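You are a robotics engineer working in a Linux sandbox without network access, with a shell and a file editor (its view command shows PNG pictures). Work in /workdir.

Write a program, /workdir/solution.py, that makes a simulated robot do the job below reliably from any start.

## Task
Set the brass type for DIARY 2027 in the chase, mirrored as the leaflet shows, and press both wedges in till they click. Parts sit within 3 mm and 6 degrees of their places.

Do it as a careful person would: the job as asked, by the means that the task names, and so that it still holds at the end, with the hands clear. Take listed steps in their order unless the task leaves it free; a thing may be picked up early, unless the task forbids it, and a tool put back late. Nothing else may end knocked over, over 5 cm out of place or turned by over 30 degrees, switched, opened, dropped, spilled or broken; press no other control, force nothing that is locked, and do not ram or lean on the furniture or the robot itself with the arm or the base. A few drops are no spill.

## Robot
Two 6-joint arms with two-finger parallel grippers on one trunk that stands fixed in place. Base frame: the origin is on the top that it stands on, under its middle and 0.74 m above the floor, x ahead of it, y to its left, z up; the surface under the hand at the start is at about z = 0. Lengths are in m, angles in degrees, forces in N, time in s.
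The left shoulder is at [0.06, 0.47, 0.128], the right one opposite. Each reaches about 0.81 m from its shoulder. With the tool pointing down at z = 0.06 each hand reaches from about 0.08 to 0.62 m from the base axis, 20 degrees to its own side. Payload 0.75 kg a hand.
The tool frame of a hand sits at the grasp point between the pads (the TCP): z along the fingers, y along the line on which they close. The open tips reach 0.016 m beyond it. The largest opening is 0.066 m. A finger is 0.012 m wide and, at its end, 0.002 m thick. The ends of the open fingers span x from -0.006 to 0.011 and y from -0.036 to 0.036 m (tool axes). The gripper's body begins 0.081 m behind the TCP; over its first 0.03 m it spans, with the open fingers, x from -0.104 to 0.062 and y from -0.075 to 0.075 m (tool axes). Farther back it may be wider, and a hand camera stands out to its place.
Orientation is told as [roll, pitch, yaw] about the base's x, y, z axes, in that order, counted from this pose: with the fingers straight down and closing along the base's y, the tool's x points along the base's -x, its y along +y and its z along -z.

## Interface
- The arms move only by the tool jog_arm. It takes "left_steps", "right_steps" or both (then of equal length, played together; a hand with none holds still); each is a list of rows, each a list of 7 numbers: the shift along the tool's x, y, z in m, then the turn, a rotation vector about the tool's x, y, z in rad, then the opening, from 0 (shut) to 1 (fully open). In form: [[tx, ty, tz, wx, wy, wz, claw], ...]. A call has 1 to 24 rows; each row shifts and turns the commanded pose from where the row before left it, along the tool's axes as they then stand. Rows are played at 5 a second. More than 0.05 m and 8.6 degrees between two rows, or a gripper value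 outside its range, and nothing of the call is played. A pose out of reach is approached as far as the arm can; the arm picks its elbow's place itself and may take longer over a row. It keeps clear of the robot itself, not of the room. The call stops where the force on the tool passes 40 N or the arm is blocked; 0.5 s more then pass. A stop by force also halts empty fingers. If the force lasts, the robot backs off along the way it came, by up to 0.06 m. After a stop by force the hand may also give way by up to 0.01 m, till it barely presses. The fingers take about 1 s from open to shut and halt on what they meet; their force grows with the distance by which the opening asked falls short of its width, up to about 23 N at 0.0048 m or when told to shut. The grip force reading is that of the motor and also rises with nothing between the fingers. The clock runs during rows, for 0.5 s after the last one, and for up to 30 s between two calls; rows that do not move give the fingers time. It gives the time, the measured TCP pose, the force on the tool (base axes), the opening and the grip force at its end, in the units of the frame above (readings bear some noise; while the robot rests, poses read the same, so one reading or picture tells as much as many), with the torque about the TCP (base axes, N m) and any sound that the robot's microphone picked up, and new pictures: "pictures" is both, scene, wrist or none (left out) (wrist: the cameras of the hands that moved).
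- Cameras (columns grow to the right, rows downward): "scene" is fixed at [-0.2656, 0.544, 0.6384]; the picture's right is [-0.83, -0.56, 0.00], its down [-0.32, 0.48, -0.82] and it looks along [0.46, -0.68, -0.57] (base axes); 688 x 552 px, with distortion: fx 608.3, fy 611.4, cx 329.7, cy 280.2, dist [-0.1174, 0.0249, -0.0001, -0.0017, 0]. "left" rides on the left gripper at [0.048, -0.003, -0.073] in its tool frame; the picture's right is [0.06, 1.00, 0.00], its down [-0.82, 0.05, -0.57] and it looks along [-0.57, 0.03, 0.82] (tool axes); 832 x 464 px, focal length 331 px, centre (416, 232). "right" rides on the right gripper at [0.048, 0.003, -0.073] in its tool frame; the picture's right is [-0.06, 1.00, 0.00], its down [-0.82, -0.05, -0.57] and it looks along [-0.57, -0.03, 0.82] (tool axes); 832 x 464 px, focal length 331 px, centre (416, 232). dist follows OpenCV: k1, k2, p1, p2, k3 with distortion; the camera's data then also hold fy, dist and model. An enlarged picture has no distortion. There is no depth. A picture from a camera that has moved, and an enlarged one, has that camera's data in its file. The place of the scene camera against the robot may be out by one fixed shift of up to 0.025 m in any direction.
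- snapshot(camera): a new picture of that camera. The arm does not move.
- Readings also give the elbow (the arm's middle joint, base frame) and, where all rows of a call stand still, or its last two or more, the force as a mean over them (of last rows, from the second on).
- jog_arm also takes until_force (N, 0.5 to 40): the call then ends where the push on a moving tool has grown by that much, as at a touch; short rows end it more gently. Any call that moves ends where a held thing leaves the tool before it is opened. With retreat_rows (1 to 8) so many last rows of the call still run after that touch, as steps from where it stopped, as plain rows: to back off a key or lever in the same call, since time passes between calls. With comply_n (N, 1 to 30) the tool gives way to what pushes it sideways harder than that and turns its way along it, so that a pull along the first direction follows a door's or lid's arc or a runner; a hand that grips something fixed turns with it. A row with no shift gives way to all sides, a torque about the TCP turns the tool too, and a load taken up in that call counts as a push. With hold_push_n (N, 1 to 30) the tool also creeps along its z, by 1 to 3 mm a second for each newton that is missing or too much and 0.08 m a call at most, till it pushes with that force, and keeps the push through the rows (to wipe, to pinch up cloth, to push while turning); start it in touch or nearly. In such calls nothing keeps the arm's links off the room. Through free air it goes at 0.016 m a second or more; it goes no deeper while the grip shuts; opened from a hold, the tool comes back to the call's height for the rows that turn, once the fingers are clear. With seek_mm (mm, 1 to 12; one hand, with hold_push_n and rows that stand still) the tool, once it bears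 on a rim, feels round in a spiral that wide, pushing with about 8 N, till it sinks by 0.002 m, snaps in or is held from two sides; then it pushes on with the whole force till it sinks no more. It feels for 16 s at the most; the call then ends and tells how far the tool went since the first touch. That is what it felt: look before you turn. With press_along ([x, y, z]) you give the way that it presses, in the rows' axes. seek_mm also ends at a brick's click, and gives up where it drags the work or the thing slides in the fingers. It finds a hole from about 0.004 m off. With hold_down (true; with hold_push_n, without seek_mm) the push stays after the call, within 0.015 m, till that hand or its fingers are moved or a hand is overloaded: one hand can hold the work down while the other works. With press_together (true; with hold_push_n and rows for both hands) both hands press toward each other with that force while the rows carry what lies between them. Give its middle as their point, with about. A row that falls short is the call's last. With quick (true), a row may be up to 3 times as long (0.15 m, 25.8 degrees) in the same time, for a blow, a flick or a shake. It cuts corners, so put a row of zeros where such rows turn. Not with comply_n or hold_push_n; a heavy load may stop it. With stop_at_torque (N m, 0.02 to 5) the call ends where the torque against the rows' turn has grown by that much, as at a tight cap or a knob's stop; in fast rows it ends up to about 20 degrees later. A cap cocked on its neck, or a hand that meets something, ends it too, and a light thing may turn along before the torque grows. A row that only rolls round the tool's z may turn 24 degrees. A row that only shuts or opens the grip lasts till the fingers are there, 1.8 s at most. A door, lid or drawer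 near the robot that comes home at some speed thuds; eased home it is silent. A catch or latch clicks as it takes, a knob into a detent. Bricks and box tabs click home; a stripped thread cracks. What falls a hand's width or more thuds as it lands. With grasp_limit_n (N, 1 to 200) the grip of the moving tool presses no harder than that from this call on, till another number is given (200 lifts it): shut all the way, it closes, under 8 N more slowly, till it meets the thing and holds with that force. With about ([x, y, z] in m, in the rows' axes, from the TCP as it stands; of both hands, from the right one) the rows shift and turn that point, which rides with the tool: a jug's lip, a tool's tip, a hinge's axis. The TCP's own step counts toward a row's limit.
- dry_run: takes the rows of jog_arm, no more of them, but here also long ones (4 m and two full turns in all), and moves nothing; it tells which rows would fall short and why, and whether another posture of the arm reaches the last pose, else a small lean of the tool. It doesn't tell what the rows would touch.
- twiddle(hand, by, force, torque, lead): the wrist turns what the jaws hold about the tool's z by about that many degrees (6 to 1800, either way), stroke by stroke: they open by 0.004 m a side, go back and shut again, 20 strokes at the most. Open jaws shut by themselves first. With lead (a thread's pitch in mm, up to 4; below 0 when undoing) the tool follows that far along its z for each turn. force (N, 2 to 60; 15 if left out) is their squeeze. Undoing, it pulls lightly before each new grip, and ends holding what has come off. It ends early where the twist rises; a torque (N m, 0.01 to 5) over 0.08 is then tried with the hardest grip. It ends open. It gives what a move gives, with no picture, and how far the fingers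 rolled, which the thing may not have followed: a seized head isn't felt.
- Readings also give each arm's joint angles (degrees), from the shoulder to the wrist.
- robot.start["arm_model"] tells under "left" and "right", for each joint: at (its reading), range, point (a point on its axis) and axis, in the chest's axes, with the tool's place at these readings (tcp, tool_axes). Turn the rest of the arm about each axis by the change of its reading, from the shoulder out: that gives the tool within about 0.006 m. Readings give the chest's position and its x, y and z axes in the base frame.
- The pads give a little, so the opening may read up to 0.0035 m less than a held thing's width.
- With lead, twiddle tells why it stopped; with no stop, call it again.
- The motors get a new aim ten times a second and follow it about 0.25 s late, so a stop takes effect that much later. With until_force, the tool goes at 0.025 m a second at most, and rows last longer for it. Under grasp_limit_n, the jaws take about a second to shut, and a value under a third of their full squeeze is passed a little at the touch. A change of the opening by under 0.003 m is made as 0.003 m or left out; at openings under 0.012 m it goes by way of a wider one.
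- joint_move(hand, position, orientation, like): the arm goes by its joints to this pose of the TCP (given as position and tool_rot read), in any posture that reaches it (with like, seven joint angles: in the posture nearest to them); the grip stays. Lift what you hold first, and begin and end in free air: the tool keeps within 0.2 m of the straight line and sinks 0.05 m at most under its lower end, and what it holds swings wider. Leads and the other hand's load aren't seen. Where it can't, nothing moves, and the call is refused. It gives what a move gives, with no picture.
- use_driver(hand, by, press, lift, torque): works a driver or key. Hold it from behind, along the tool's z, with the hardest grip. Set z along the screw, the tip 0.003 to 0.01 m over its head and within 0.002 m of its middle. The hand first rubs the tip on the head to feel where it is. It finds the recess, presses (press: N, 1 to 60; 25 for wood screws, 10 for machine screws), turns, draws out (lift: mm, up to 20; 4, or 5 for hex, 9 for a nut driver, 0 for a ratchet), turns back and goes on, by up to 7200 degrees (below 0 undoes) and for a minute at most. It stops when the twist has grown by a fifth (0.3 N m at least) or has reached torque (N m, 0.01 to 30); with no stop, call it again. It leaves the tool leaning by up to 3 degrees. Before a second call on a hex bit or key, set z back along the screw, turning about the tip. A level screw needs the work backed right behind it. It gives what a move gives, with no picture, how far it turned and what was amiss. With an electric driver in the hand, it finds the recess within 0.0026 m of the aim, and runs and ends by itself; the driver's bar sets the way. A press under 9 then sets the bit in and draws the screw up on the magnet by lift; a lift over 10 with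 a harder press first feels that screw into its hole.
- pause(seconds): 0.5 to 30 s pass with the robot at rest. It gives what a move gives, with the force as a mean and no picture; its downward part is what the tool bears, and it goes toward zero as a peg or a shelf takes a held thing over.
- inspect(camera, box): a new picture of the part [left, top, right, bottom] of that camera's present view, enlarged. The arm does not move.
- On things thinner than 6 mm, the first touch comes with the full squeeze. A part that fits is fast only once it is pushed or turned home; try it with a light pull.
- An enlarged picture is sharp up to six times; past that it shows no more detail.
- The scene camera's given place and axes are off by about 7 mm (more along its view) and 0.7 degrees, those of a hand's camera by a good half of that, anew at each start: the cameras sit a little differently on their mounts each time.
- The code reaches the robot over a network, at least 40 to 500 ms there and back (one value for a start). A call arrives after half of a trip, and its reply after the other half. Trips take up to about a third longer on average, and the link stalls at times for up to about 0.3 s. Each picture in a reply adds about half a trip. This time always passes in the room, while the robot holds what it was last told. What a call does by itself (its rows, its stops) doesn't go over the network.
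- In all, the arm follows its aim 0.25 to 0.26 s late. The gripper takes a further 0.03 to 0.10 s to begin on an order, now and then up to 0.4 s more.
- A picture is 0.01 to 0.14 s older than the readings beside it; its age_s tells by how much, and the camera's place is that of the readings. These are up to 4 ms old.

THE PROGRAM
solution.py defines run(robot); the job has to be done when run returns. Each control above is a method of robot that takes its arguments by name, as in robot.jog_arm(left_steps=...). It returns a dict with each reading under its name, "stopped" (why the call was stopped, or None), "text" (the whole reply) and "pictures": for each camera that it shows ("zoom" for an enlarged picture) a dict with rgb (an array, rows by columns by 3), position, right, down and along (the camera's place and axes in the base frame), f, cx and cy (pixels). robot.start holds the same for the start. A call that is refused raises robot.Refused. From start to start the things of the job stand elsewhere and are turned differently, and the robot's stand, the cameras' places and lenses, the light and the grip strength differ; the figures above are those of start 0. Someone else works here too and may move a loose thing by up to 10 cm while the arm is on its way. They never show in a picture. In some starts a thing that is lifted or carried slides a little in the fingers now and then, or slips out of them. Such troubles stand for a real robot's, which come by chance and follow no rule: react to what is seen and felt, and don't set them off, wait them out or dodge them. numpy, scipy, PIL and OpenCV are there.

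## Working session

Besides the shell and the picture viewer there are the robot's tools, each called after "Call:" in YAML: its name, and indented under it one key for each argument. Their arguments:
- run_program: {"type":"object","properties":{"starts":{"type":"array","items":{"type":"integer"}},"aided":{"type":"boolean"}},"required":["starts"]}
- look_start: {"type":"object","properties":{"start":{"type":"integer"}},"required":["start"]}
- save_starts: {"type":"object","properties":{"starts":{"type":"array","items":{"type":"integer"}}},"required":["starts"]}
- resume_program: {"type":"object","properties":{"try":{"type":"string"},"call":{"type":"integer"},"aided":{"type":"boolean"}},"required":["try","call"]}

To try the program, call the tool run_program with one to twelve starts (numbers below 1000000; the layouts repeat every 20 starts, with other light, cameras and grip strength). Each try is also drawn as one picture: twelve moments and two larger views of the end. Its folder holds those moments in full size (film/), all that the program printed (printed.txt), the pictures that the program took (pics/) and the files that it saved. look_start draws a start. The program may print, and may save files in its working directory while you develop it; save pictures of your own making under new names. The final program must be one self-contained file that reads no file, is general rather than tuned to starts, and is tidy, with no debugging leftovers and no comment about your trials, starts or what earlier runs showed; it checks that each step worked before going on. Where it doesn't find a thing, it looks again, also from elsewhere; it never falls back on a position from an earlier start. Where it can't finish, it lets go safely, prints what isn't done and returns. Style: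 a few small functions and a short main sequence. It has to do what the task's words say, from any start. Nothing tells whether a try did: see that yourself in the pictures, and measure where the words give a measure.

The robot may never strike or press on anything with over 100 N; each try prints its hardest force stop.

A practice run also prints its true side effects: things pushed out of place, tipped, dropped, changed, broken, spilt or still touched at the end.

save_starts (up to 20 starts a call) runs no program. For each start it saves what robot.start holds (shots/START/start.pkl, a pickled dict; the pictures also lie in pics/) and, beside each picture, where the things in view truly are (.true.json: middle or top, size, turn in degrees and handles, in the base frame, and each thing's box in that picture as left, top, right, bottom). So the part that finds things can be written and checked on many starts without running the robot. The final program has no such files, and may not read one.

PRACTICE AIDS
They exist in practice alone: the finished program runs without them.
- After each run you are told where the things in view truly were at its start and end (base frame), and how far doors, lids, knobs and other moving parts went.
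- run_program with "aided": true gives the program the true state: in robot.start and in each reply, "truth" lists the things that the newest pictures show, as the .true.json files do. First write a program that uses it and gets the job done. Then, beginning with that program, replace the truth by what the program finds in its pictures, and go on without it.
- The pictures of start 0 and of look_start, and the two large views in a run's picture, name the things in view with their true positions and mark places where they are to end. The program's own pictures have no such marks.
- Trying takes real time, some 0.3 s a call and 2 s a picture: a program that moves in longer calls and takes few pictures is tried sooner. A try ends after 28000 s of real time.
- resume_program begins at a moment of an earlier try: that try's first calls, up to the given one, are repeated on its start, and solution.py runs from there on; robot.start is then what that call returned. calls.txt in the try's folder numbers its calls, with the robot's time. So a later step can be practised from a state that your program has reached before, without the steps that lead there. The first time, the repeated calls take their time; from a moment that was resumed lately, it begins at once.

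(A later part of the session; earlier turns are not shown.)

Call:
run_program:
  starts: [81,65,70,80,66,56,57,62,63,67,68,64]

```text
start 81: the program ran to its end; ended at 1107 s after 596 calls; force stops 0; side effects: none; picture: runs/021_start81/film.png
truly, at the start (base frame, m): type chase middle [0.219, -0.014, 0.01], turned -85.0 degrees; type letter d middle [0.109, 0.178, 0.012], turned -61.0 degrees; type letter i middle [0.156, 0.106, 0.012], turned -54.0 degrees; type letter a middle [0.175, 0.156, 0.012], turned 79.0 degrees; type letter r middle [0.321, 0.003, 0.012], turned 32.0 degrees; type letter y middle [0.318, 0.167, 0.02], turned -74.0 degrees; type figure two middle [0.166, -0.269, 0.012], turned -62.0 degrees; type figure nought middle [0.313, -0.13, 0.02], turned -72.0 degrees; type figure two middle [0.173, -0.394, 0.012], turned 120.0 degrees; type figure seven middle [0.345, -0.057, 0.012], turned 159.0 degrees; blank quad middle [0.34, -0.421, 0.01], turned -105.0 degrees; locking wedge middle [0.223, 0.165, 0.007], turned -19.0 degrees; locking wedge middle [0.367, 0.028, 0.007], turned -83.0 degrees; figure galley middle [0.304, -0.235, 0.007], turned -88.0 degrees; type figure six middle [0.264, -0.172, 0.02], turned -88.0 degrees; type letter e middle [0.386, 0.194, 0.02], turned -98.0 degrees
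truly, at the end (base frame, m): type chase middle [0.22, -0.015, 0.01], turned -85.0 degrees; type letter d middle [0.247, -0.056, 0.022], turned -85.0 degrees; type letter i middle [0.245, -0.041, 0.022], turned -85.0 degrees; type letter a middle [0.244, -0.025, 0.022], turned -85.0 degrees; type letter r middle [0.241, -0.004, 0.022], turned -85.0 degrees; type letter y middle [0.24, 0.017, 0.022], turned -85.0 degrees; type figure two middle [0.201, -0.063, 0.022], turned -85.0 degrees; type figure nought middle [0.199, -0.045, 0.022], turned -85.0 degrees; type figure two middle [0.197, -0.028, 0.022], turned -85.0 degrees; type figure seven middle [0.196, -0.01, 0.022], turned -85.0 degrees; blank quad middle [0.194, 0.011, 0.02], turned -85.0 degrees; locking wedge middle [0.238, 0.035, 0.023], turned 95.0 degrees; locking wedge middle [0.192, 0.03, 0.023], turned -85.0 degrees; type letter p middle [0.339, 0.311, 0.02], turned -97.0 degrees; figure galley middle [0.304, -0.235, 0.007], turned -88.0 degrees; letter galley middle [0.363, 0.225, 0.007], turned -100.0 degrees
Trouble: the fingers did not close on the Y
placed 12 clicks [2, 0]

start 65: the program ran to its end; ended at 1299 s after 646 calls; force stops 0; side effects: none; picture: runs/021_start65/film.png
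truly, at the start (base frame, m): type chase middle [0.31, 0.015, 0.01], turned -90.0 degrees; type letter d middle [0.18, 0.046, 0.012], turned 35.0 degrees; type letter i middle [0.328, 0.402, 0.02], turned 38.0 degrees; type letter a middle [0.383, 0.131, 0.012], turned 104.0 degrees; type letter r middle [0.488, -0.019, 0.012], turned 25.0 degrees; type letter y middle [0.406, 0.007, 0.012], turned 86.0 degrees; type figure two middle [0.16, -0.064, 0.012], turned -81.0 degrees; type figure nought middle [0.498, -0.264, 0.012], turned -25.0 degrees; type figure two middle [0.436, -0.055, 0.012], turned 15.0 degrees; type figure seven middle [0.169, -0.127, 0.012], turned 152.0 degrees; blank quad middle [0.416, -0.189, 0.018], turned -76.0 degrees; locking wedge middle [0.468, 0.05, 0.007], turned 45.0 degrees; locking wedge middle [0.49, -0.161, 0.007], turned -110.0 degrees; type figure six middle [0.337, -0.166, 0.02], turned -90.0 degrees; figure galley middle [0.375, -0.23, 0.007], turned -90.0 degrees; type letter e middle [0.342, 0.275, 0.02], turned -93.0 degrees
truly, at the end (base frame, m): type chase middle [0.31, 0.015, 0.01], turned -90.0 degrees; type letter d middle [0.333, -0.029, 0.022], turned -90.0 degrees; type letter i middle [0.333, -0.013, 0.022], turned 90.0 degrees; type letter a middle [0.333, 0.003, 0.022], turned -90.0 degrees; type letter r middle [0.333, 0.024, 0.022], turned -90.0 degrees; type letter y middle [0.333, 0.044, 0.022], turned -90.0 degrees; type figure two middle [0.287, -0.031, 0.022], turned -90.0 degrees; type figure nought middle [0.287, -0.013, 0.022], turned -90.0 degrees; type figure two middle [0.287, 0.004, 0.022], turned -90.0 degrees; type figure seven middle [0.287, 0.022, 0.022], turned -90.0 degrees;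 blank quad middle [0.287, 0.042, 0.02], turned -90.0 degrees; locking wedge middle [0.333, 0.062, 0.023], turned -91.0 degrees; locking wedge middle [0.287, 0.062, 0.023], turned 91.0 degrees; type letter p middle [0.284, 0.388, 0.02], turned -92.0 degrees; letter galley middle [0.316, 0.304, 0.007], turned -95.0 degrees; type letter e middle [0.342, 0.275, 0.02], turned -93.0 degrees
Trouble: the Y does not go into its slot
placed 12 clicks [2, 0]

start 70: the program ran to its end; ended at 1371 s after 585 calls; force stops 0; side effects: none; picture: runs/021_start70/film.png
truly, at the start (base frame, m): type chase middle [0.21, -0.035, 0.01], turned -90.0 degrees; type letter d middle [0.036, 0.12, 0.012], turned 40.0 degrees; type letter i middle [0.397, 0.099, 0.012], turned -44.0 degrees; type letter a middle [0.242, 0.163, 0.02], turned 13.0 degrees; type letter r middle [0.418, 0.21, 0.012], turned 13.0 degrees; type letter y middle [0.088, 0.066, 0.012], turned -120.0 degrees; type figure two middle [0.271, -0.214, 0.02], turned -100.0 degrees; type figure nought middle [0.313, -0.13, 0.012], turned 115.0 degrees; type figure two middle [0.051, -0.197, 0.012], turned 128.0 degrees; type figure seven middle [0.072, -0.075, 0.012], turned 9.0 degrees; blank quad middle [0.317, -0.459, 0.01], turned 49.0 degrees; locking wedge middle [0.357, -0.014, 0.007], turned -63.0 degrees; locking wedge middle [0.082, -0.021, 0.007], turned -94.0 degrees; type figure six middle [0.244, -0.261, 0.02], turned -76.0 degrees; figure galley middle [0.297, -0.313, 0.007], turned -76.0 degrees; type letter e middle [0.298, 0.198, 0.02], turned -87.0 degrees
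truly, at the end (base frame, m): type chase middle [0.211, -0.037, 0.01], turned -91.0 degrees; type letter d middle [0.233, -0.081, 0.022], turned -91.0 degrees; type letter i middle [0.233, -0.065, 0.022], turned -91.0 degrees; type letter a middle [0.234, -0.049, 0.022], turned -91.0 degrees; type letter r middle [0.234, -0.028, 0.022], turned -91.0 degrees; type letter y middle [0.234, -0.007, 0.022], turned -90.0 degrees; type figure two middle [0.187, -0.082, 0.022], turned -91.0 degrees; type figure nought middle [0.187, -0.064, 0.022], turned -91.0 degrees; type figure two middle [0.187, -0.047, 0.022], turned -91.0 degrees; type figure seven middle [0.188, -0.029, 0.022], turned -91.0 degrees; blank quad middle [0.188, -0.008, 0.02], turned 89.0 degrees; locking wedge middle [0.188, 0.011, 0.023], turned 89.0 degrees; locking wedge middle [0.234, 0.011, 0.023], turned 89.0 degrees; type letter p middle [0.229, 0.304, 0.02], turned -85.0 degrees; figure galley middle [0.299, -0.316, 0.007], turned -75.0 degrees; type figure six middle [0.246, -0.264, 0.02], turned -75.0 degrees
Trouble: the left arm did not get there: stopped in row 10 (left hand): the held thing left the tool; the commanded pose is now the measured one
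placed 12 clicks [2, 0]

start 80: the program ran to its end; ended at 1108 s after 539 calls; force stops 0; side effects: none; picture: runs/021_start80/film.png
truly, at the start (base frame, m): type chase middle [0.165, 0.041, 0.01], turned 154.0 degrees; type letter d middle [0.142, 0.193, 0.012], turned 141.0 degrees; type letter i middle [0.241, 0.145, 0.012], turned -159.0 degrees; type letter a middle [0.406, 0.082, 0.012], turned 103.0 degrees; type letter r middle [0.32, 0.261, 0.02], turned -29.0 degrees; type letter y middle [0.293, 0.15, 0.012], turned 55.0 degrees; type figure two middle [0.151, -0.158, 0.012], turned -175.0 degrees; type figure nought middle [0.288, 0.029, 0.012], turned 162.0 degrees; type figure two middle [0.15, -0.094, 0.012], turned -176.0 degrees; type figure seven middle [0.094, -0.215, 0.012], turned -7.0 degrees; blank quad middle [0.35, -0.024, 0.01], turned -87.0 degrees; locking wedge middle [0.343, 0.109, 0.007], turned -22.0 degrees; locking wedge middle [0.43, -0.147, 0.007], turned 10.0 degrees; leaflet middle [0.579, 0.023, 0.133], turned -84.0 degrees; type figure six middle [0.287, -0.116, 0.02], turned -90.0 degrees; figure galley middle [0.325, -0.18, 0.007], turned -90.0 degrees
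truly, at the end (base frame, m): type chase middle [0.165, 0.041, 0.01], turned 153.0 degrees; type letter d middle [0.115, 0.04, 0.022], turned 153.0 degrees; type letter i middle [0.129, 0.033, 0.022], turned 153.0 degrees; type letter a middle [0.143, 0.025, 0.022], turned 153.0 degrees; type letter r middle [0.162, 0.016, 0.022], turned 153.0 degrees; type letter y middle [0.181, 0.007, 0.022], turned 153.0 degrees; type figure two middle [0.165, 0.066, 0.022], turned 153.0 degrees; type figure nought middle [0.15, 0.074, 0.022], turned -27.0 degrees; type figure two middle [0.134, 0.082, 0.022], turned 153.0 degrees; type figure seven middle [0.181, 0.058, 0.022], turned 153.0 degrees; blank quad middle [0.2, 0.049, 0.02], turned 153.0 degrees; locking wedge middle [0.217, 0.04, 0.023], turned 153.0 degrees; locking wedge middle [0.197, -0.001, 0.023], turned -26.0 degrees; type letter p middle [0.292, 0.403, 0.02], turned -80.0 degrees; letter galley middle [0.339, 0.327, 0.007], turned -83.0 degrees; type letter e middle [0.37, 0.303, 0.02], turned -82.0 degrees
placed 12 clicks [2, 0]

start 66: the program ran to its end; ended at 1746 s after 874 calls; force stops 0; side effects: none; picture: runs/021_start66/film.png
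truly, at the start (base frame, m): type chase middle [0.352, 0.042, 0.01], turned -173.0 degrees; type letter d middle [0.499, 0.028, 0.012], turned 177.0 degrees; type letter i middle [0.281, 0.329, 0.006], turned 109.0 degrees; type letter a middle [0.5, 0.163, 0.012], turned 161.0 degrees; type letter r middle [0.431, 0.472, 0.012], turned 104.0 degrees; type letter y middle [0.268, 0.44, 0.012], turned -88.0 degrees; type figure two middle [0.21, -0.188, 0.012], turned 64.0 degrees; type figure nought middle [0.489, -0.124, 0.012], turned 120.0 degrees; type figure two middle [0.18, -0.093, 0.012], turned -142.0 degrees; type figure seven middle [0.209, -0.043, 0.012], turned -47.0 degrees; blank quad middle [0.442, -0.315, 0.018], turned 35.0 degrees; locking wedge middle [0.358, -0.085, 0.007], turned -49.0 degrees; locking wedge middle [0.208, 0.086, 0.007], turned 1.0 degrees; type letter e middle [0.403, 0.233, 0.02], turned -89.0 degrees; type figure six middle [0.368, -0.199, 0.02], turned -84.0 degrees; letter galley middle [0.375, 0.26, 0.007], turned -90.0 degrees
truly, at the end (base frame, m): type chase middle [0.352, 0.042, 0.01], turned -173.0 degrees; type letter d middle [0.311, 0.014, 0.022], turned -173.0 degrees; type letter i middle [0.327, 0.016, 0.022], turned -173.0 degrees; type letter a middle [0.342, 0.018, 0.022], turned -173.0 degrees; type letter r middle [0.363, 0.021, 0.022], turned -173.0 degrees; type letter y middle [0.384, 0.023, 0.022], turned -173.0 degrees; type figure two middle [0.304, 0.06, 0.022], turned -173.0 degrees; type figure nought middle [0.321, 0.062, 0.022], turned 7.0 degrees; type figure two middle [0.338, 0.064, 0.022], turned -173.0 degrees; type figure seven middle [0.356, 0.066, 0.022], turned -173.0 degrees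; blank quad middle [0.376, 0.068, 0.02], turned -174.0 degrees; locking wedge middle [0.396, 0.07, 0.023], turned -174.0 degrees; locking wedge middle [0.401, 0.025, 0.023], turned -173.0 degrees; type letter p middle [0.337, 0.341, 0.02], turned -87.0 degrees; letter galley middle [0.375, 0.26, 0.007], turned -90.0 degrees; figure galley middle [0.412, -0.259, 0.007], turned -84.0 degrees
Trouble: no hand can take the I where it lies
Trouble: no hand can take the I where it lies
Trouble: the fingers did not close on the A
Trouble: the A does not go into its slot
Trouble: the quad does not go into its slot
placed 12 clicks [2, 0]

start 56: the program ran to its end; ended at 2114 s after 992 calls; force stops 0; side effects: none; picture: runs/021_start56/film.png
truly, at the start (base frame, m): type chase middle [0.21, 0.115, 0.01], turned -162.0 degrees; type letter d middle [0.336, 0.173, 0.012], turned 83.0 degrees; type letter i middle [0.512, 0.354, 0.012], turned 3.0 degrees; type letter a middle [0.322, 0.433, 0.02], turned 102.0 degrees; type letter r middle [0.425, 0.147, 0.012], turned -168.0 degrees; type letter y middle [0.337, 0.052, 0.012], turned -163.0 degrees; type figure two middle [0.218, -0.237, 0.012], turned -49.0 degrees; type figure nought middle [0.38, 0.092, 0.012], turned 179.0 degrees; type figure two middle [0.24, -0.068, 0.012], turned 37.0 degrees; type figure seven middle [0.573, -0.223, 0.012], turned -129.0 degrees; blank quad middle [0.406, -0.027, 0.018], turned -99.0 degrees; locking wedge middle [0.501, 0.157, 0.007], turned -169.0 degrees; locking wedge middle [0.414, 0.031, 0.007], turned -76.0 degrees; type figure six middle [0.337, -0.066, 0.02], turned -90.0 degrees; figure galley middle [0.375, -0.13, 0.007], turned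 -90.0 degrees; type letter e middle [0.399, 0.359, 0.02], turned -96.0 degrees
truly, at the end (base frame, m): type chase middle [0.21, 0.115, 0.01], turned -162.0 degrees; type letter d middle [0.175, 0.079, 0.022], turned -162.0 degrees; type letter i middle [0.19, 0.085, 0.022], turned -162.0 degrees; type letter a middle [0.205, 0.09, 0.022], turned -162.0 degrees; type letter r middle [0.225, 0.096, 0.022], turned -162.0 degrees; type letter y middle [0.245, 0.103, 0.022], turned -162.0 degrees; type figure two middle [0.249, 0.019, 0.012], turned -60.0 degrees; type figure nought middle [0.236, 0.107, 0.045], turned -41.0 degrees; type figure two middle [0.159, 0.123, 0.022], turned -162.0 degrees; type figure seven middle [0.573, -0.223, 0.012], turned -129.0 degrees; blank quad middle [0.406, -0.027, 0.018], turned -99.0 degrees; locking wedge middle [0.501, 0.157, 0.007], turned -169.0 degrees; locking wedge middle [0.414, 0.031, 0.007], turned -76.0 degrees; type letter p middle [0.347, 0.475, 0.02], turned -94.0 degrees; letter galley middle [0.375, 0.39, 0.007], turned -97.0 degrees; type letter e middle [0.399, 0.359, 0.02], turned -96.0 degrees
Trouble: the right arm did not get there: stopped in row 9 (right hand): the held thing left the tool; the commanded pose is now the measured one
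Trouble: the 2 does not go into its slot
Trouble: the left arm did not get there: stopped in row 8 (left hand): the held thing left the tool; the commanded pose is now the measured one
Trouble: the 0 can't be found
Trouble: the 0 can't be found
Trouble: the 0 can't be found
Trouble: the 0 can't be found
Trouble: the 0 can't be found
Trouble: the 0 can't be found
Not done: set the 0, set the 2, set the 7, set the quad, set the upper wedge, press the upper wedge, set the lower wedge, press the lower wedge
placed 6 clicks [0, 0]

start 57: the program ran to its end; ended at 1242 s after 574 calls; force stops 0; side effects: none; picture: runs/021_start57/film.png
truly, at the start (base frame, m): type chase middle [0.241, -0.034, 0.01], turned -93.0 degrees; type letter d middle [0.131, 0.099, 0.012], turned -19.0 degrees; type letter a middle [0.451, 0.181, 0.012], turned 45.0 degrees; type letter r middle [0.326, -0.044, 0.012], turned -157.0 degrees; type letter y middle [0.506, 0.228, 0.012], turned 108.0 degrees; type figure two middle [0.408, -0.1, 0.012], turned 120.0 degrees; type figure nought middle [0.123, -0.149, 0.012], turned -102.0 degrees; type figure two middle [0.217, -0.212, 0.012], turned 41.0 degrees; type figure seven middle [0.493, -0.324, 0.012], turned -4.0 degrees; blank quad middle [0.24, -0.324, 0.015], turned -84.0 degrees; locking wedge middle [0.088, -0.006, 0.007], turned 83.0 degrees; locking wedge middle [0.384, -0.039, 0.007], turned -42.0 degrees; type letter e middle [0.353, 0.183, 0.02], turned -89.0 degrees; letter galley middle [0.325, 0.21, 0.007], turned -90.0 degrees; type figure six middle [0.287, -0.216, 0.02], turned -90.0 degrees; figure galley middle [0.325, -0.28, 0.007], turned -90.0 degrees
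truly, at the end (base frame, m): type chase middle [0.242, -0.036, 0.01], turned -93.0 degrees; type letter d middle [0.263, -0.081, 0.022], turned -93.0 degrees; type letter i middle [0.264, -0.065, 0.022], turned 87.0 degrees; type letter a middle [0.265, -0.049, 0.022], turned -93.0 degrees; type letter r middle [0.265, -0.028, 0.022], turned -93.0 degrees; type letter y middle [0.267, -0.008, 0.022], turned -93.0 degrees; type figure two middle [0.217, -0.081, 0.022], turned -93.0 degrees; type figure nought middle [0.218, -0.063, 0.022], turned -93.0 degrees; type figure two middle [0.218, -0.046, 0.022], turned -93.0 degrees; type figure seven middle [0.22, -0.028, 0.022], turned -93.0 degrees; blank quad middle [0.221, -0.007, 0.02], turned -93.0 degrees; locking wedge middle [0.267, 0.01, 0.023], turned 87.0 degrees; locking wedge middle [0.222, 0.012, 0.023], turned 87.0 degrees; type letter p middle [0.287, 0.291, 0.02], turned -87.0 degrees; figure galley middle [0.325, -0.28, 0.007], turned -90.0 degrees; type figure six middle [0.287, -0.216, 0.02], turned -90.0 degrees
placed 12 clicks [1, 1]

start 62: the program ran to its end; ended at 1320 s after 600 calls; force stops 0; side effects: none; picture: runs/021_start62/film.png
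truly, at the start (base frame, m): type chase middle [0.254, 0.128, 0.01], turned -88.0 degrees; type letter d middle [0.216, 0.51, 0.012], turned -43.0 degrees; type letter i middle [0.361, 0.447, 0.02], turned -121.0 degrees; type letter a middle [0.378, 0.518, 0.012], turned -41.0 degrees; type letter r middle [0.551, 0.4, 0.012], turned -152.0 degrees; type letter y middle [0.363, 0.398, 0.02], turned 83.0 degrees; type figure two middle [0.452, 0.027, 0.012], turned 149.0 degrees; type figure nought middle [0.241, -0.001, 0.016], turned 42.0 degrees; type figure two middle [0.449, -0.031, 0.012], turned 129.0 degrees; type figure seven middle [0.16, -0.083, 0.012], turned -152.0 degrees; blank quad middle [0.327, -0.033, 0.018], turned -172.0 degrees; locking wedge middle [0.42, 0.086, 0.007], turned -145.0 degrees; locking wedge middle [0.36, 0.112, 0.007], turned -13.0 degrees; type figure six middle [0.284, -0.046, 0.02], turned -98.0 degrees; figure galley middle [0.313, -0.114, 0.007], turned -98.0 degrees; type letter e middle [0.341, 0.32, 0.02], turned -91.0 degrees
truly, at the end (base frame, m): type chase middle [0.255, 0.127, 0.01], turned -88.0 degrees; type letter d middle [0.279, 0.084, 0.022], turned -88.0 degrees; type letter i middle [0.279, 0.1, 0.022], turned -88.0 degrees; type letter a middle [0.278, 0.116, 0.022], turned -88.0 degrees; type letter r middle [0.277, 0.137, 0.022], turned -88.0 degrees; type letter y middle [0.277, 0.157, 0.022], turned -88.0 degrees; type figure two middle [0.233, 0.081, 0.022], turned -88.0 degrees; type figure nought middle [0.233, 0.098, 0.022], turned -88.0 degrees; type figure two middle [0.232, 0.116, 0.022], turned -88.0 degrees; type figure seven middle [0.231, 0.133, 0.022], turned -88.0 degrees; blank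 quad middle [0.23, 0.154, 0.02], turned -88.0 degrees; locking wedge middle [0.276, 0.175, 0.023], turned 92.0 degrees; locking wedge middle [0.23, 0.174, 0.023], turned 93.0 degrees; type letter p middle [0.28, 0.431, 0.02], turned -90.0 degrees; letter galley middle [0.314, 0.349, 0.007], turned -93.0 degrees; type letter e middle [0.341, 0.32, 0.02], turned -91.0 degrees
placed 12 clicks [2, 0]

start 63: the program ran to its end; ended at 1325 s after 640 calls; force stops 0; side effects: none; picture: runs/021_start63/film.png
truly, at the start (base frame, m): type chase middle [0.236, 0.064, 0.01], turned -75.0 degrees; type letter d middle [0.409, 0.027, 0.012], turned 176.0 degrees; type letter i middle [0.097, 0.08, 0.012], turned -121.0 degrees; type letter a middle [0.297, 0.226, 0.02], turned -172.0 degrees; type letter r middle [0.073, 0.346, 0.012], turned -179.0 degrees; type letter y middle [0.371, 0.238, 0.02], turned -2.0 degrees; type figure two middle [0.449, -0.051, 0.012], turned 98.0 degrees; type figure nought middle [0.192, -0.073, 0.012], turned 58.0 degrees; type figure two middle [0.348, -0.361, 0.012], turned -32.0 degrees; type figure seven middle [0.332, -0.282, 0.02], turned -104.0 degrees; blank quad middle [0.446, -0.137, 0.01], turned -84.0 degrees; locking wedge middle [0.452, 0.302, 0.007], turned 10.0 degrees; locking wedge middle [0.367, 0.119, 0.007], turned -57.0 degrees; type figure six middle [0.287, -0.116, 0.02], turned -90.0 degrees; figure galley middle [0.325, -0.18, 0.007], turned -90.0 degrees; type letter e middle [0.35, 0.274, 0.02], turned -90.0 degrees
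truly, at the end (base frame, m): type chase middle [0.236, 0.063, 0.01], turned -75.0 degrees; type letter d middle [0.27, 0.027, 0.022], turned -75.0 degrees; type letter a middle [0.261, 0.058, 0.022], turned -75.0 degrees; type letter r middle [0.256, 0.078, 0.022], turned -75.0 degrees; type letter y middle [0.25, 0.098, 0.022], turned -75.0 degrees; type figure two middle [0.216, 0.048, 0.022], turned -74.0 degrees; type figure nought middle [0.221, 0.03, 0.022], turned 105.0 degrees; type figure seven middle [0.211, 0.065, 0.022], turned -74.0 degrees; blank quad middle [0.206, 0.085, 0.02], turned -74.0 degrees; locking wedge middle [0.245, 0.115, 0.023], turned -74.0 degrees; locking wedge middle [0.201, 0.103, 0.023], turned -75.0 degrees; type letter p middle [0.287, 0.384, 0.02], turned -89.0 degrees; letter galley middle [0.323, 0.302, 0.007], turned -91.0 degrees; type letter e middle [0.35, 0.274, 0.02], turned -90.0 degrees; figure galley middle [0.325, -0.18, 0.007], turned -90.0 degrees; type figure six middle [0.287, -0.116, 0.02], turned -90.0 degrees
Trouble: the right arm did not get there: stopped in row 13 (right hand): the held thing left the tool; the commanded pose is now the measured one
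placed 12 clicks [2, 0]

start 67: the program ran to its end; ended at 1802 s after 773 calls; force stops 0; side effects: none; picture: runs/021_start67/film.png
truly, at the start (base frame, m): type chase middle [0.198, -0.096, 0.01], turned -94.0 degrees; type letter d middle [0.376, -0.001, 0.012], turned -173.0 degrees; type letter i middle [0.299, -0.002, 0.012], turned 74.0 degrees; type letter a middle [0.105, 0.013, 0.012], turned 27.0 degrees; type letter r middle [0.34, -0.143, 0.012], turned -139.0 degrees; type letter y middle [0.165, 0.114, 0.012], turned 21.0 degrees; type figure two middle [0.089, -0.156, 0.012], turned -53.0 degrees; type figure nought middle [0.234, -0.458, 0.012], turned -65.0 degrees; type figure two middle [0.043, -0.341, 0.012], turned 28.0 degrees; type figure seven middle [0.031, -0.193, 0.012], turned 174.0 degrees; blank quad middle [0.365, -0.508, 0.01], turned 21.0 degrees; locking wedge middle [0.394, 0.077, 0.007], turned -83.0 degrees; locking wedge middle [0.4, -0.122, 0.007], turned 40.0 degrees; figure galley middle [0.294, -0.322, 0.007], turned -95.0 degrees; type figure six middle [0.261, -0.255, 0.02], turned -95.0 degrees; letter galley middle [0.275, 0.16, 0.007], turned -90.0 degrees
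truly, at the end (base frame, m): type chase middle [0.198, -0.096, 0.01], turned -94.0 degrees; type letter d middle [0.218, -0.141, 0.022], turned -94.0 degrees; type letter i middle [0.219, -0.125, 0.022], turned 86.0 degrees; type letter a middle [0.22, -0.109, 0.022], turned -94.0 degrees; type letter r middle [0.222, -0.088, 0.022], turned -94.0 degrees; type letter y middle [0.223, -0.068, 0.022], turned -94.0 degrees; type figure two middle [0.172, -0.139, 0.022], turned -94.0 degrees; type figure nought middle [0.173, -0.122, 0.022], turned 86.0 degrees; type figure two middle [0.174, -0.104, 0.022], turned -94.0 degrees; type figure seven middle [0.175, -0.087, 0.022], turned -94.0 degrees; blank quad middle [0.177, -0.066, 0.02], turned 86.0 degrees; locking wedge middle [0.225, -0.05, 0.023], turned 86.0 degrees; locking wedge middle [0.179, -0.047, 0.023], turned 86.0 degrees; figure galley middle [0.294, -0.322, 0.007], turned -95.0 degrees; type figure six middle [0.261, -0.255, 0.02], turned -95.0 degrees; type letter p middle [0.237, 0.241, 0.02], turned -87.0 degrees
Trouble: the right arm did not get there: out of reach
Trouble: the right arm did not get there: stopped in row 12 (right hand): the held thing left the tool; the commanded pose is now the measured one
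Trouble: the 2 can't be found
Trouble: the 2 does not lie as it did
Trouble: the right arm did not get there: stopped in row 18 (right hand): the held thing left the tool; the commanded pose is now the measured one
placed 12 clicks [0, 2]

start 68: the program ran to its end; ended at 1410 s after 611 calls; force stops 0; side effects: none; picture: runs/021_start68/film.png
truly, at the start (base frame, m): type chase middle [0.168, 0.085, 0.01], turned 26.0 degrees; type letter d middle [0.44, 0.005, 0.012], turned -128.0 degrees; type letter i middle [0.427, 0.204, 0.006], turned 13.0 degrees; type letter a middle [0.351, 0.225, 0.02], turned -9.0 degrees; type letter r middle [0.338, 0.488, 0.012], turned 67.0 degrees; type letter y middle [0.565, 0.289, 0.012], turned 120.0 degrees; type figure two middle [0.463, -0.046, 0.012], turned -15.0 degrees; type figure nought middle [0.228, -0.184, 0.02], turned -98.0 degrees; type figure two middle [0.308, 0.0, 0.012], turned -63.0 degrees; type figure seven middle [0.425, -0.213, 0.012], turned 138.0 degrees; blank quad middle [0.275, -0.218, 0.018], turned -54.0 degrees; locking wedge middle [0.156, 0.224, 0.007], turned -40.0 degrees; locking wedge middle [0.305, 0.145, 0.007], turned -145.0 degrees; type letter e middle [0.353, 0.283, 0.02], turned -89.0 degrees; type figure six middle [0.226, -0.139, 0.02], turned -74.0 degrees; letter galley middle [0.325, 0.31, 0.007], turned -90.0 degrees
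truly, at the end (base frame, m): type chase middle [0.168, 0.085, 0.01], turned 26.0 degrees; type letter d middle [0.197, 0.125, 0.022], turned 26.0 degrees; type letter i middle [0.183, 0.118, 0.022], turned 26.0 degrees; type letter a middle [0.169, 0.111, 0.022], turned 26.0 degrees; type letter r middle [0.15, 0.102, 0.022], turned 26.0 degrees; type letter y middle [0.13, 0.092, 0.022], turned 26.0 degrees; type figure two middle [0.187, 0.069, 0.022], turned 26.0 degrees; type figure nought middle [0.203, 0.077, 0.022], turned 26.0 degrees; type figure two middle [0.219, 0.084, 0.022], turned 26.0 degrees; type figure seven middle [0.172, 0.061, 0.022], turned 26.0 degrees; blank quad middle [0.152, 0.052, 0.02], turned 26.0 degrees; locking wedge middle [0.135, 0.043, 0.023], turned 26.0 degrees; locking wedge middle [0.115, 0.085, 0.023], turned 26.0 degrees; type letter p middle [0.287, 0.391, 0.02], turned -87.0 degrees; letter galley middle [0.325, 0.31, 0.007], turned -90.0 degrees; type letter e middle [0.353, 0.283, 0.02], turned -89.0 degrees
Trouble: the left arm did not get there: stopped in row 7 (left hand): the held thing left the tool; the commanded pose is now the measured one
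Trouble: the wedge does not go into its slot
placed 12 clicks [2, 0]

start 64: the program ran to its end; ended at 1065 s after 534 calls; force stops 0; side effects: none; picture: runs/021_start64/film.png
truly, at the start (base frame, m): type chase middle [0.158, 0.027, 0.01], turned 164.0 degrees; type letter d middle [0.224, 0.138, 0.012], turned 85.0 degrees; type letter i middle [0.185, 0.172, 0.012], turned 160.0 degrees; type letter a middle [0.139, 0.231, 0.012], turned -120.0 degrees; type letter r middle [0.24, 0.245, 0.02], turned 153.0 degrees; type letter y middle [0.284, 0.145, 0.012], turned -84.0 degrees; type figure two middle [0.137, -0.111, 0.012], turned 161.0 degrees; type figure nought middle [0.291, -0.155, 0.02], turned 113.0 degrees; type figure two middle [0.35, 0.144, 0.012], turned -84.0 degrees; type figure seven middle [0.289, -0.001, 0.012], turned -173.0 degrees; blank quad middle [0.387, 0.029, 0.01], turned 72.0 degrees; locking wedge middle [0.286, 0.071, 0.007], turned -107.0 degrees; locking wedge middle [0.402, -0.137, 0.007], turned 71.0 degrees; type figure six middle [0.237, -0.116, 0.02], turned -90.0 degrees; figure galley middle [0.275, -0.18, 0.007], turned -90.0 degrees; leaflet middle [0.547, 0.129, 0.133], turned -92.0 degrees
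truly, at the end (base frame, m): type chase middle [0.156, 0.026, 0.01], turned 165.0 degrees; type letter d middle [0.108, 0.015, 0.022], turned 165.0 degrees; type letter i middle [0.123, 0.011, 0.022], turned 165.0 degrees; type letter a middle [0.139, 0.007, 0.022], turned 165.0 degrees; type letter r middle [0.159, 0.001, 0.022], turned 165.0 degrees; type letter y middle [0.179, -0.004, 0.022], turned 165.0 degrees; type figure two middle [0.118, 0.06, 0.022], turned 165.0 degrees; type figure nought middle [0.135, 0.056, 0.022], turned -15.0 degrees; type figure two middle [0.152, 0.051, 0.022], turned 165.0 degrees; type figure seven middle [0.169, 0.046, 0.022], turned 165.0 degrees; blank quad middle [0.189, 0.041, 0.02], turned 165.0 degrees; locking wedge middle [0.208, 0.036, 0.023], turned -15.0 degrees; locking wedge middle [0.196, -0.009, 0.023], turned -15.0 degrees; type letter p middle [0.237, 0.412, 0.02], turned -74.0 degrees; letter galley middle [0.293, 0.342, 0.007], turned -77.0 degrees; type letter e middle [0.326, 0.322, 0.02], turned -76.0 degrees
placed 12 clicks [1, 1]
```

```bash
cd /workdir; awk '/^2 /{c++} c>=1' runs/021_start56/notes.txt | cut -c1-200 | head -150
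```

```text
2 right [ 218.7 -240.2   10.4   -0.     0.1  -49.4] seat [-0.22  0.26 -0.94] 508
   hover 75 0.56 [-0.1 -0.7  0.3 -0.1 -0.1  0. ]
   gripped 0.0245 [ 0.1  0.  -0.4  0.   0.   0. ]
   held 76 0.58 0.62 41 [-0.4 -0.1 -0.4 -0.   0.1  0. ] 0.0245
   TEXT 525 ['stopped in row 9 (right hand): the held thing left the tool; the commanded pose is now the measured one']
TROUBLE the right arm did not get there: stopped in row 9 (right hand): the held thing left the tool; the commanded pose is now the measured one 503 525
   chase 77 0.53 174 [0.43 0.27 0.04 0.04 0.05 0.14]
   examine 2 79 [19.7 19.1 18.2  3.6  2.9] [0.33 0.35 0.31 0.28 0.27] [ 232.8 -208.9    8.5  -47.9   89.9  119.7]
   examine 2 80 [34.5 28.9 26.4  7.3  5.4] [0.33 0.35 0.31 0.23 0.27] [ 232.8 -208.9    8.5  -47.9   89.9  119.7]
2 right [ 232.8 -208.9    8.5  -47.9   89.9  119.7] stop [ 0.69 -0.15 -0.71] 556
   hover 81 0.31 [-0.8  0.7  0.4 -0.   0.1  0. ]
   gripped 0.0245 [0.3 0.  0.4 0.  0.  0. ]
   held 82 0.24 0.26 49 [ 0.8 -0.  -0.4  0.1 -0.1  0.2] 0.0245
   held 83 0.23 0.24 49 [-0.1  0.   0.1 -0.1  0.2  0.1] 0.0245
   examine 2 85 [33.] [0.49] [240.6 -70.6  10.2   0.2   0.   36.6]
2 left [240.6 -70.6  10.2   0.2   0.   36.6] seat [-0.07 -0.05 -1.  ] 503
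   hover 86 0.51 [-2.  -0.9  1.2 -0.2 -0.2 -0.3]
   gripped 0.0245 [-0.6  0.  -1.1 -0.  -0.   0. ]
   held 87 0.53 0.52 49 [ 0.4  0.1 -0.  -0.1  0.  -0. ] 0.0245
   held 88 0.52 0.52 49 [ 0.  -0.   0.   0.1  0.1  0. ] 0.0245
   chase 88 0.51 100 [-0.19  0.1   0.03  0.06 -0.3  -0.21]
   held 89 0.5 0.5 49 [ 0.  0.  0. -0.  0. -0.] 0.0245
   chase 89 0.59 52 [ 0.13 -0.22 -0.34 -0.05  0.24 -0.01]
   held 90 0.5 0.5 49 [-0.  -0.   0.   0.2 -0.  -0. ] 0.0245
   chase 90 0.64 44 [-0.07  0.01 -0.02  0.01  0.01 -0.  ]
   error [-0.71 -0.52 -0.58 -0.18  0.18  0.28]
   lower -1 [4.  9.7] [ 1.2 -1.9  8.6 -8.9  0.  -0.3] [ 0.22 -0.85  5.66]
   lower -1 [-2.   9.7] [ 1.3  9.9 15.  -8.2 -0.1 -0.2] [-1.12  4.34 -1.24]
   lower -1 [-0.7  5. ] [-0.6  6.2 11.1 -4.9 -0.2 -0.2] [ 0.67 -6.47  4.32]
   held 91 0.52 0.53 49 [-0.   0.  -0.  -0.2  0.1  0.1] 0.0245
   chase 91 0.54 93 [ 0.12  0.01  0.27 -0.02 -0.27 -0.07]
   held 92 0.5 0.5 49 [-0.   0.   0.   0.  -0.1 -0.1] 0.0245
   chase 92 0.56 53 [-0.16 -0.01 -0.29 -0.05  0.23  0.02]
   held 93 0.5 0.5 49 [-0.  -0.  -0.   0.2 -0.  -0. ] 0.0245
   chase 93 0.63 45 [0.   0.22 0.03 0.07 0.06 0.08]
   error [-0.25  0.01 -0.86  0.31 -0.07 -0.17]
   lower -1 [4.  9.7] [ 0.1 -3.   8.8 -9.  -0.1  0.1] [-0.28  0.28  0.77]
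   lower -1 [-2.   9.7] [ 0.5 12.9 15.4 -7.5 -0.   0.3] [-1.05  4.67 -0.88]
   lower -1 [-0.7  5. ] [-0.4  5.2 11.1 -4.9 -0.1  0.1] [ 1.94 -5.77  4.48]
   held 94 0.51 0.52 49 [-0.   0.   0.  -0.3  0.1  0.1] 0.0245
   chase 94 0.52 96 [ 0.07 -0.02  0.28  0.03 -0.29 -0.07]
   held 95 0.49 0.5 49 [-0.   0.   0.  -0.  -0.  -0.1] 0.0245
   chase 95 0.57 51 [-0.02 -0.07 -0.09 -0.08  0.24  0.01]
   held 96 0.5 0.5 49 [-0.  -0.   0.   0.2 -0.  -0. ] 0.0245
   chase 96 0.64 42 [-0.24 -0.1  -0.15  0.07  0.04 -0.02]
   error [ 0.07 -0.14 -0.33  0.08 -0.09 -0.29]
   lower -1 [4.  9.7] [-0.6 -3.   9.2 -9.1 -0.  -0.2] [-0.05 -0.92  1.42]
   lower -1 [-2.   9.7] [ 0.3 12.2 13.7 -7.8  0.   0.3] [-0.87  4.2  -1.01]
   lower -1 [-0.7  5. ] [-0.1  4.4 11.3 -5.7  0.   0.1] [ 1.44 -4.84  4.14]
TROUBLE the 2 does not go into its slot 680 606
   held 97 0.53 0.52 49 [ 0.1  0.  -0.1 -0.2 -0.1 -0. ] 0.0245
   chase 98 0.65 151 [-0.08 -0.15  0.17  0.03 -0.01  0.08]
   examine 2 100 [33.1] [0.5] [238.9 -72.   11.   -0.   -0.3  36.7]
2 left [238.9 -72.   11.   -0.   -0.3  36.7] seat [-0.07 -0.05 -1.  ] 709
   hover 101 0.5 [-0.2  0.1  0.4 -0.1  0.2 -0.1]
   gripped 0.0245 [-0.9  0.  -1.1 -0.  -0.   0. ]
   held 102 0.51 0.52 50 [-0.4  0.1 -0.5 -0.3 -0.  -0. ] 0.0245
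   held 103 0.43 0.52 50 [ 0.2 -0.   2.5  0.1  0.6 -0. ] 0.0245
   chase 103 0.51 102 [ 0.44 -0.03 -0.16 -0.06 -0.2  -0.02]
   held 104 0.5 0.5 50 [-0. -0.  0.  0. -0. -0.] 0.0245
   chase 104 0.56 56 [-0.27  0.26  0.07 -0.07  0.16 -0.04]
   held 105 0.51 0.51 50 [-0.  -0.   0.1  0.1 -0.   0. ] 0.0245
   chase 105 0.63 45 [ 0.15  0.01 -0.19  0.07  0.06  0.03]
   error [-0.12  0.19  0.44  0.28  0.12  0.15]
   lower -1 [4.  9.7] [ 0.  -2.9  8.9 -8.8 -0.2 -0.3] [ 0.49 -0.82  0.98]
   lower -1 [-2.   9.7] [-0.4  1.4  8.1 -9.3 -0.1 -0.4] [-1.17  5.3  -0.74]
   lower -1 [-0.7  5. ] [-0.3  0.9  4.9 -6.2 -0.2 -0.1] [ 0.99 -3.11 -0.79]
   lower -1 [0. 1.] [-0.3 -0.3  2.5  0.5 -0.2 -0.3] [ 1.45 -4.5  -1.63]
   held 106 0.5 0.5 50 [ 0. -0. -0. -0.  0. -0.] 0.0245
   chase 106 0.63 44 [-0.05  0.1   0.06  0.02 -0.03  0.03]
   home [-0.3 -0.1  0.1  0.3  0.1 -0.1] [0.33 4.22 0.5 ]
   chase 107 0.62 89 [ 0.06  0.05  0.02  0.02 -0.06  0.02]
   placed 107 2 0.55 [-0.2 -0.2 -0.  -0.  -0.2 -0.1]
   examine 0 109 [28.2] [0.42] [380.9  87.   11.4   0.2  -0.2  -0.5]
0 left [380.9  87.   11.4   0.2  -0.2  -0.5] seat [ 0.  0. -1.] 767
   hover 110 0.5 [-0.6  0.3  0.7 -0.2  0.2 -0.3]
   gripped 0.0245 [-0.   0.   1.1  0.   0.   0. ]
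   held 111 0.48 0.48 50 [ 0.   0.1 -0.2  0.1  0.  -0.2] 0.0245
   TEXT 800 ['stopped in row 8 (left hand): the held thing left the tool; the commanded pose is now the measured one']
TROUBLE the left arm did not get there: stopped in row 8 (left hand): the held thing left the tool; the commanded pose is now the measured one 800 606
   chase 112 0.64 150 [-0.42 -0.27  0.43  0.02  0.07  0.01]
TROUBLE the 0 can't be found 953 1011
   chase 152 0.52 168 [ 1.02  0.03  0.06 -0.08  0.09  0.09]
TROUBLE the 0 can't be found 1230 1240
   chase 191 0.52 172 [-0.42 -0.11 -0.24 -0.   -0.02  0.05]
TROUBLE the 0 can't be found 1456 1466
   chase 230 0.51 174 [0.07 0.09 0.11 0.03 0.01 0.04]
TROUBLE the 0 can't be found 1683 1692
   chase 269 0.52 173 [ 0.46  0.02  0.28 -0.01 -0.04  0.02]
TROUBLE the 0 can't be found 1901 1841
   chase 307 0.64 131 [-0.71 -0.13 -0.7   0.04 -0.04 -0.28]
TROUBLE the 0 can't be found 2095 2104
```

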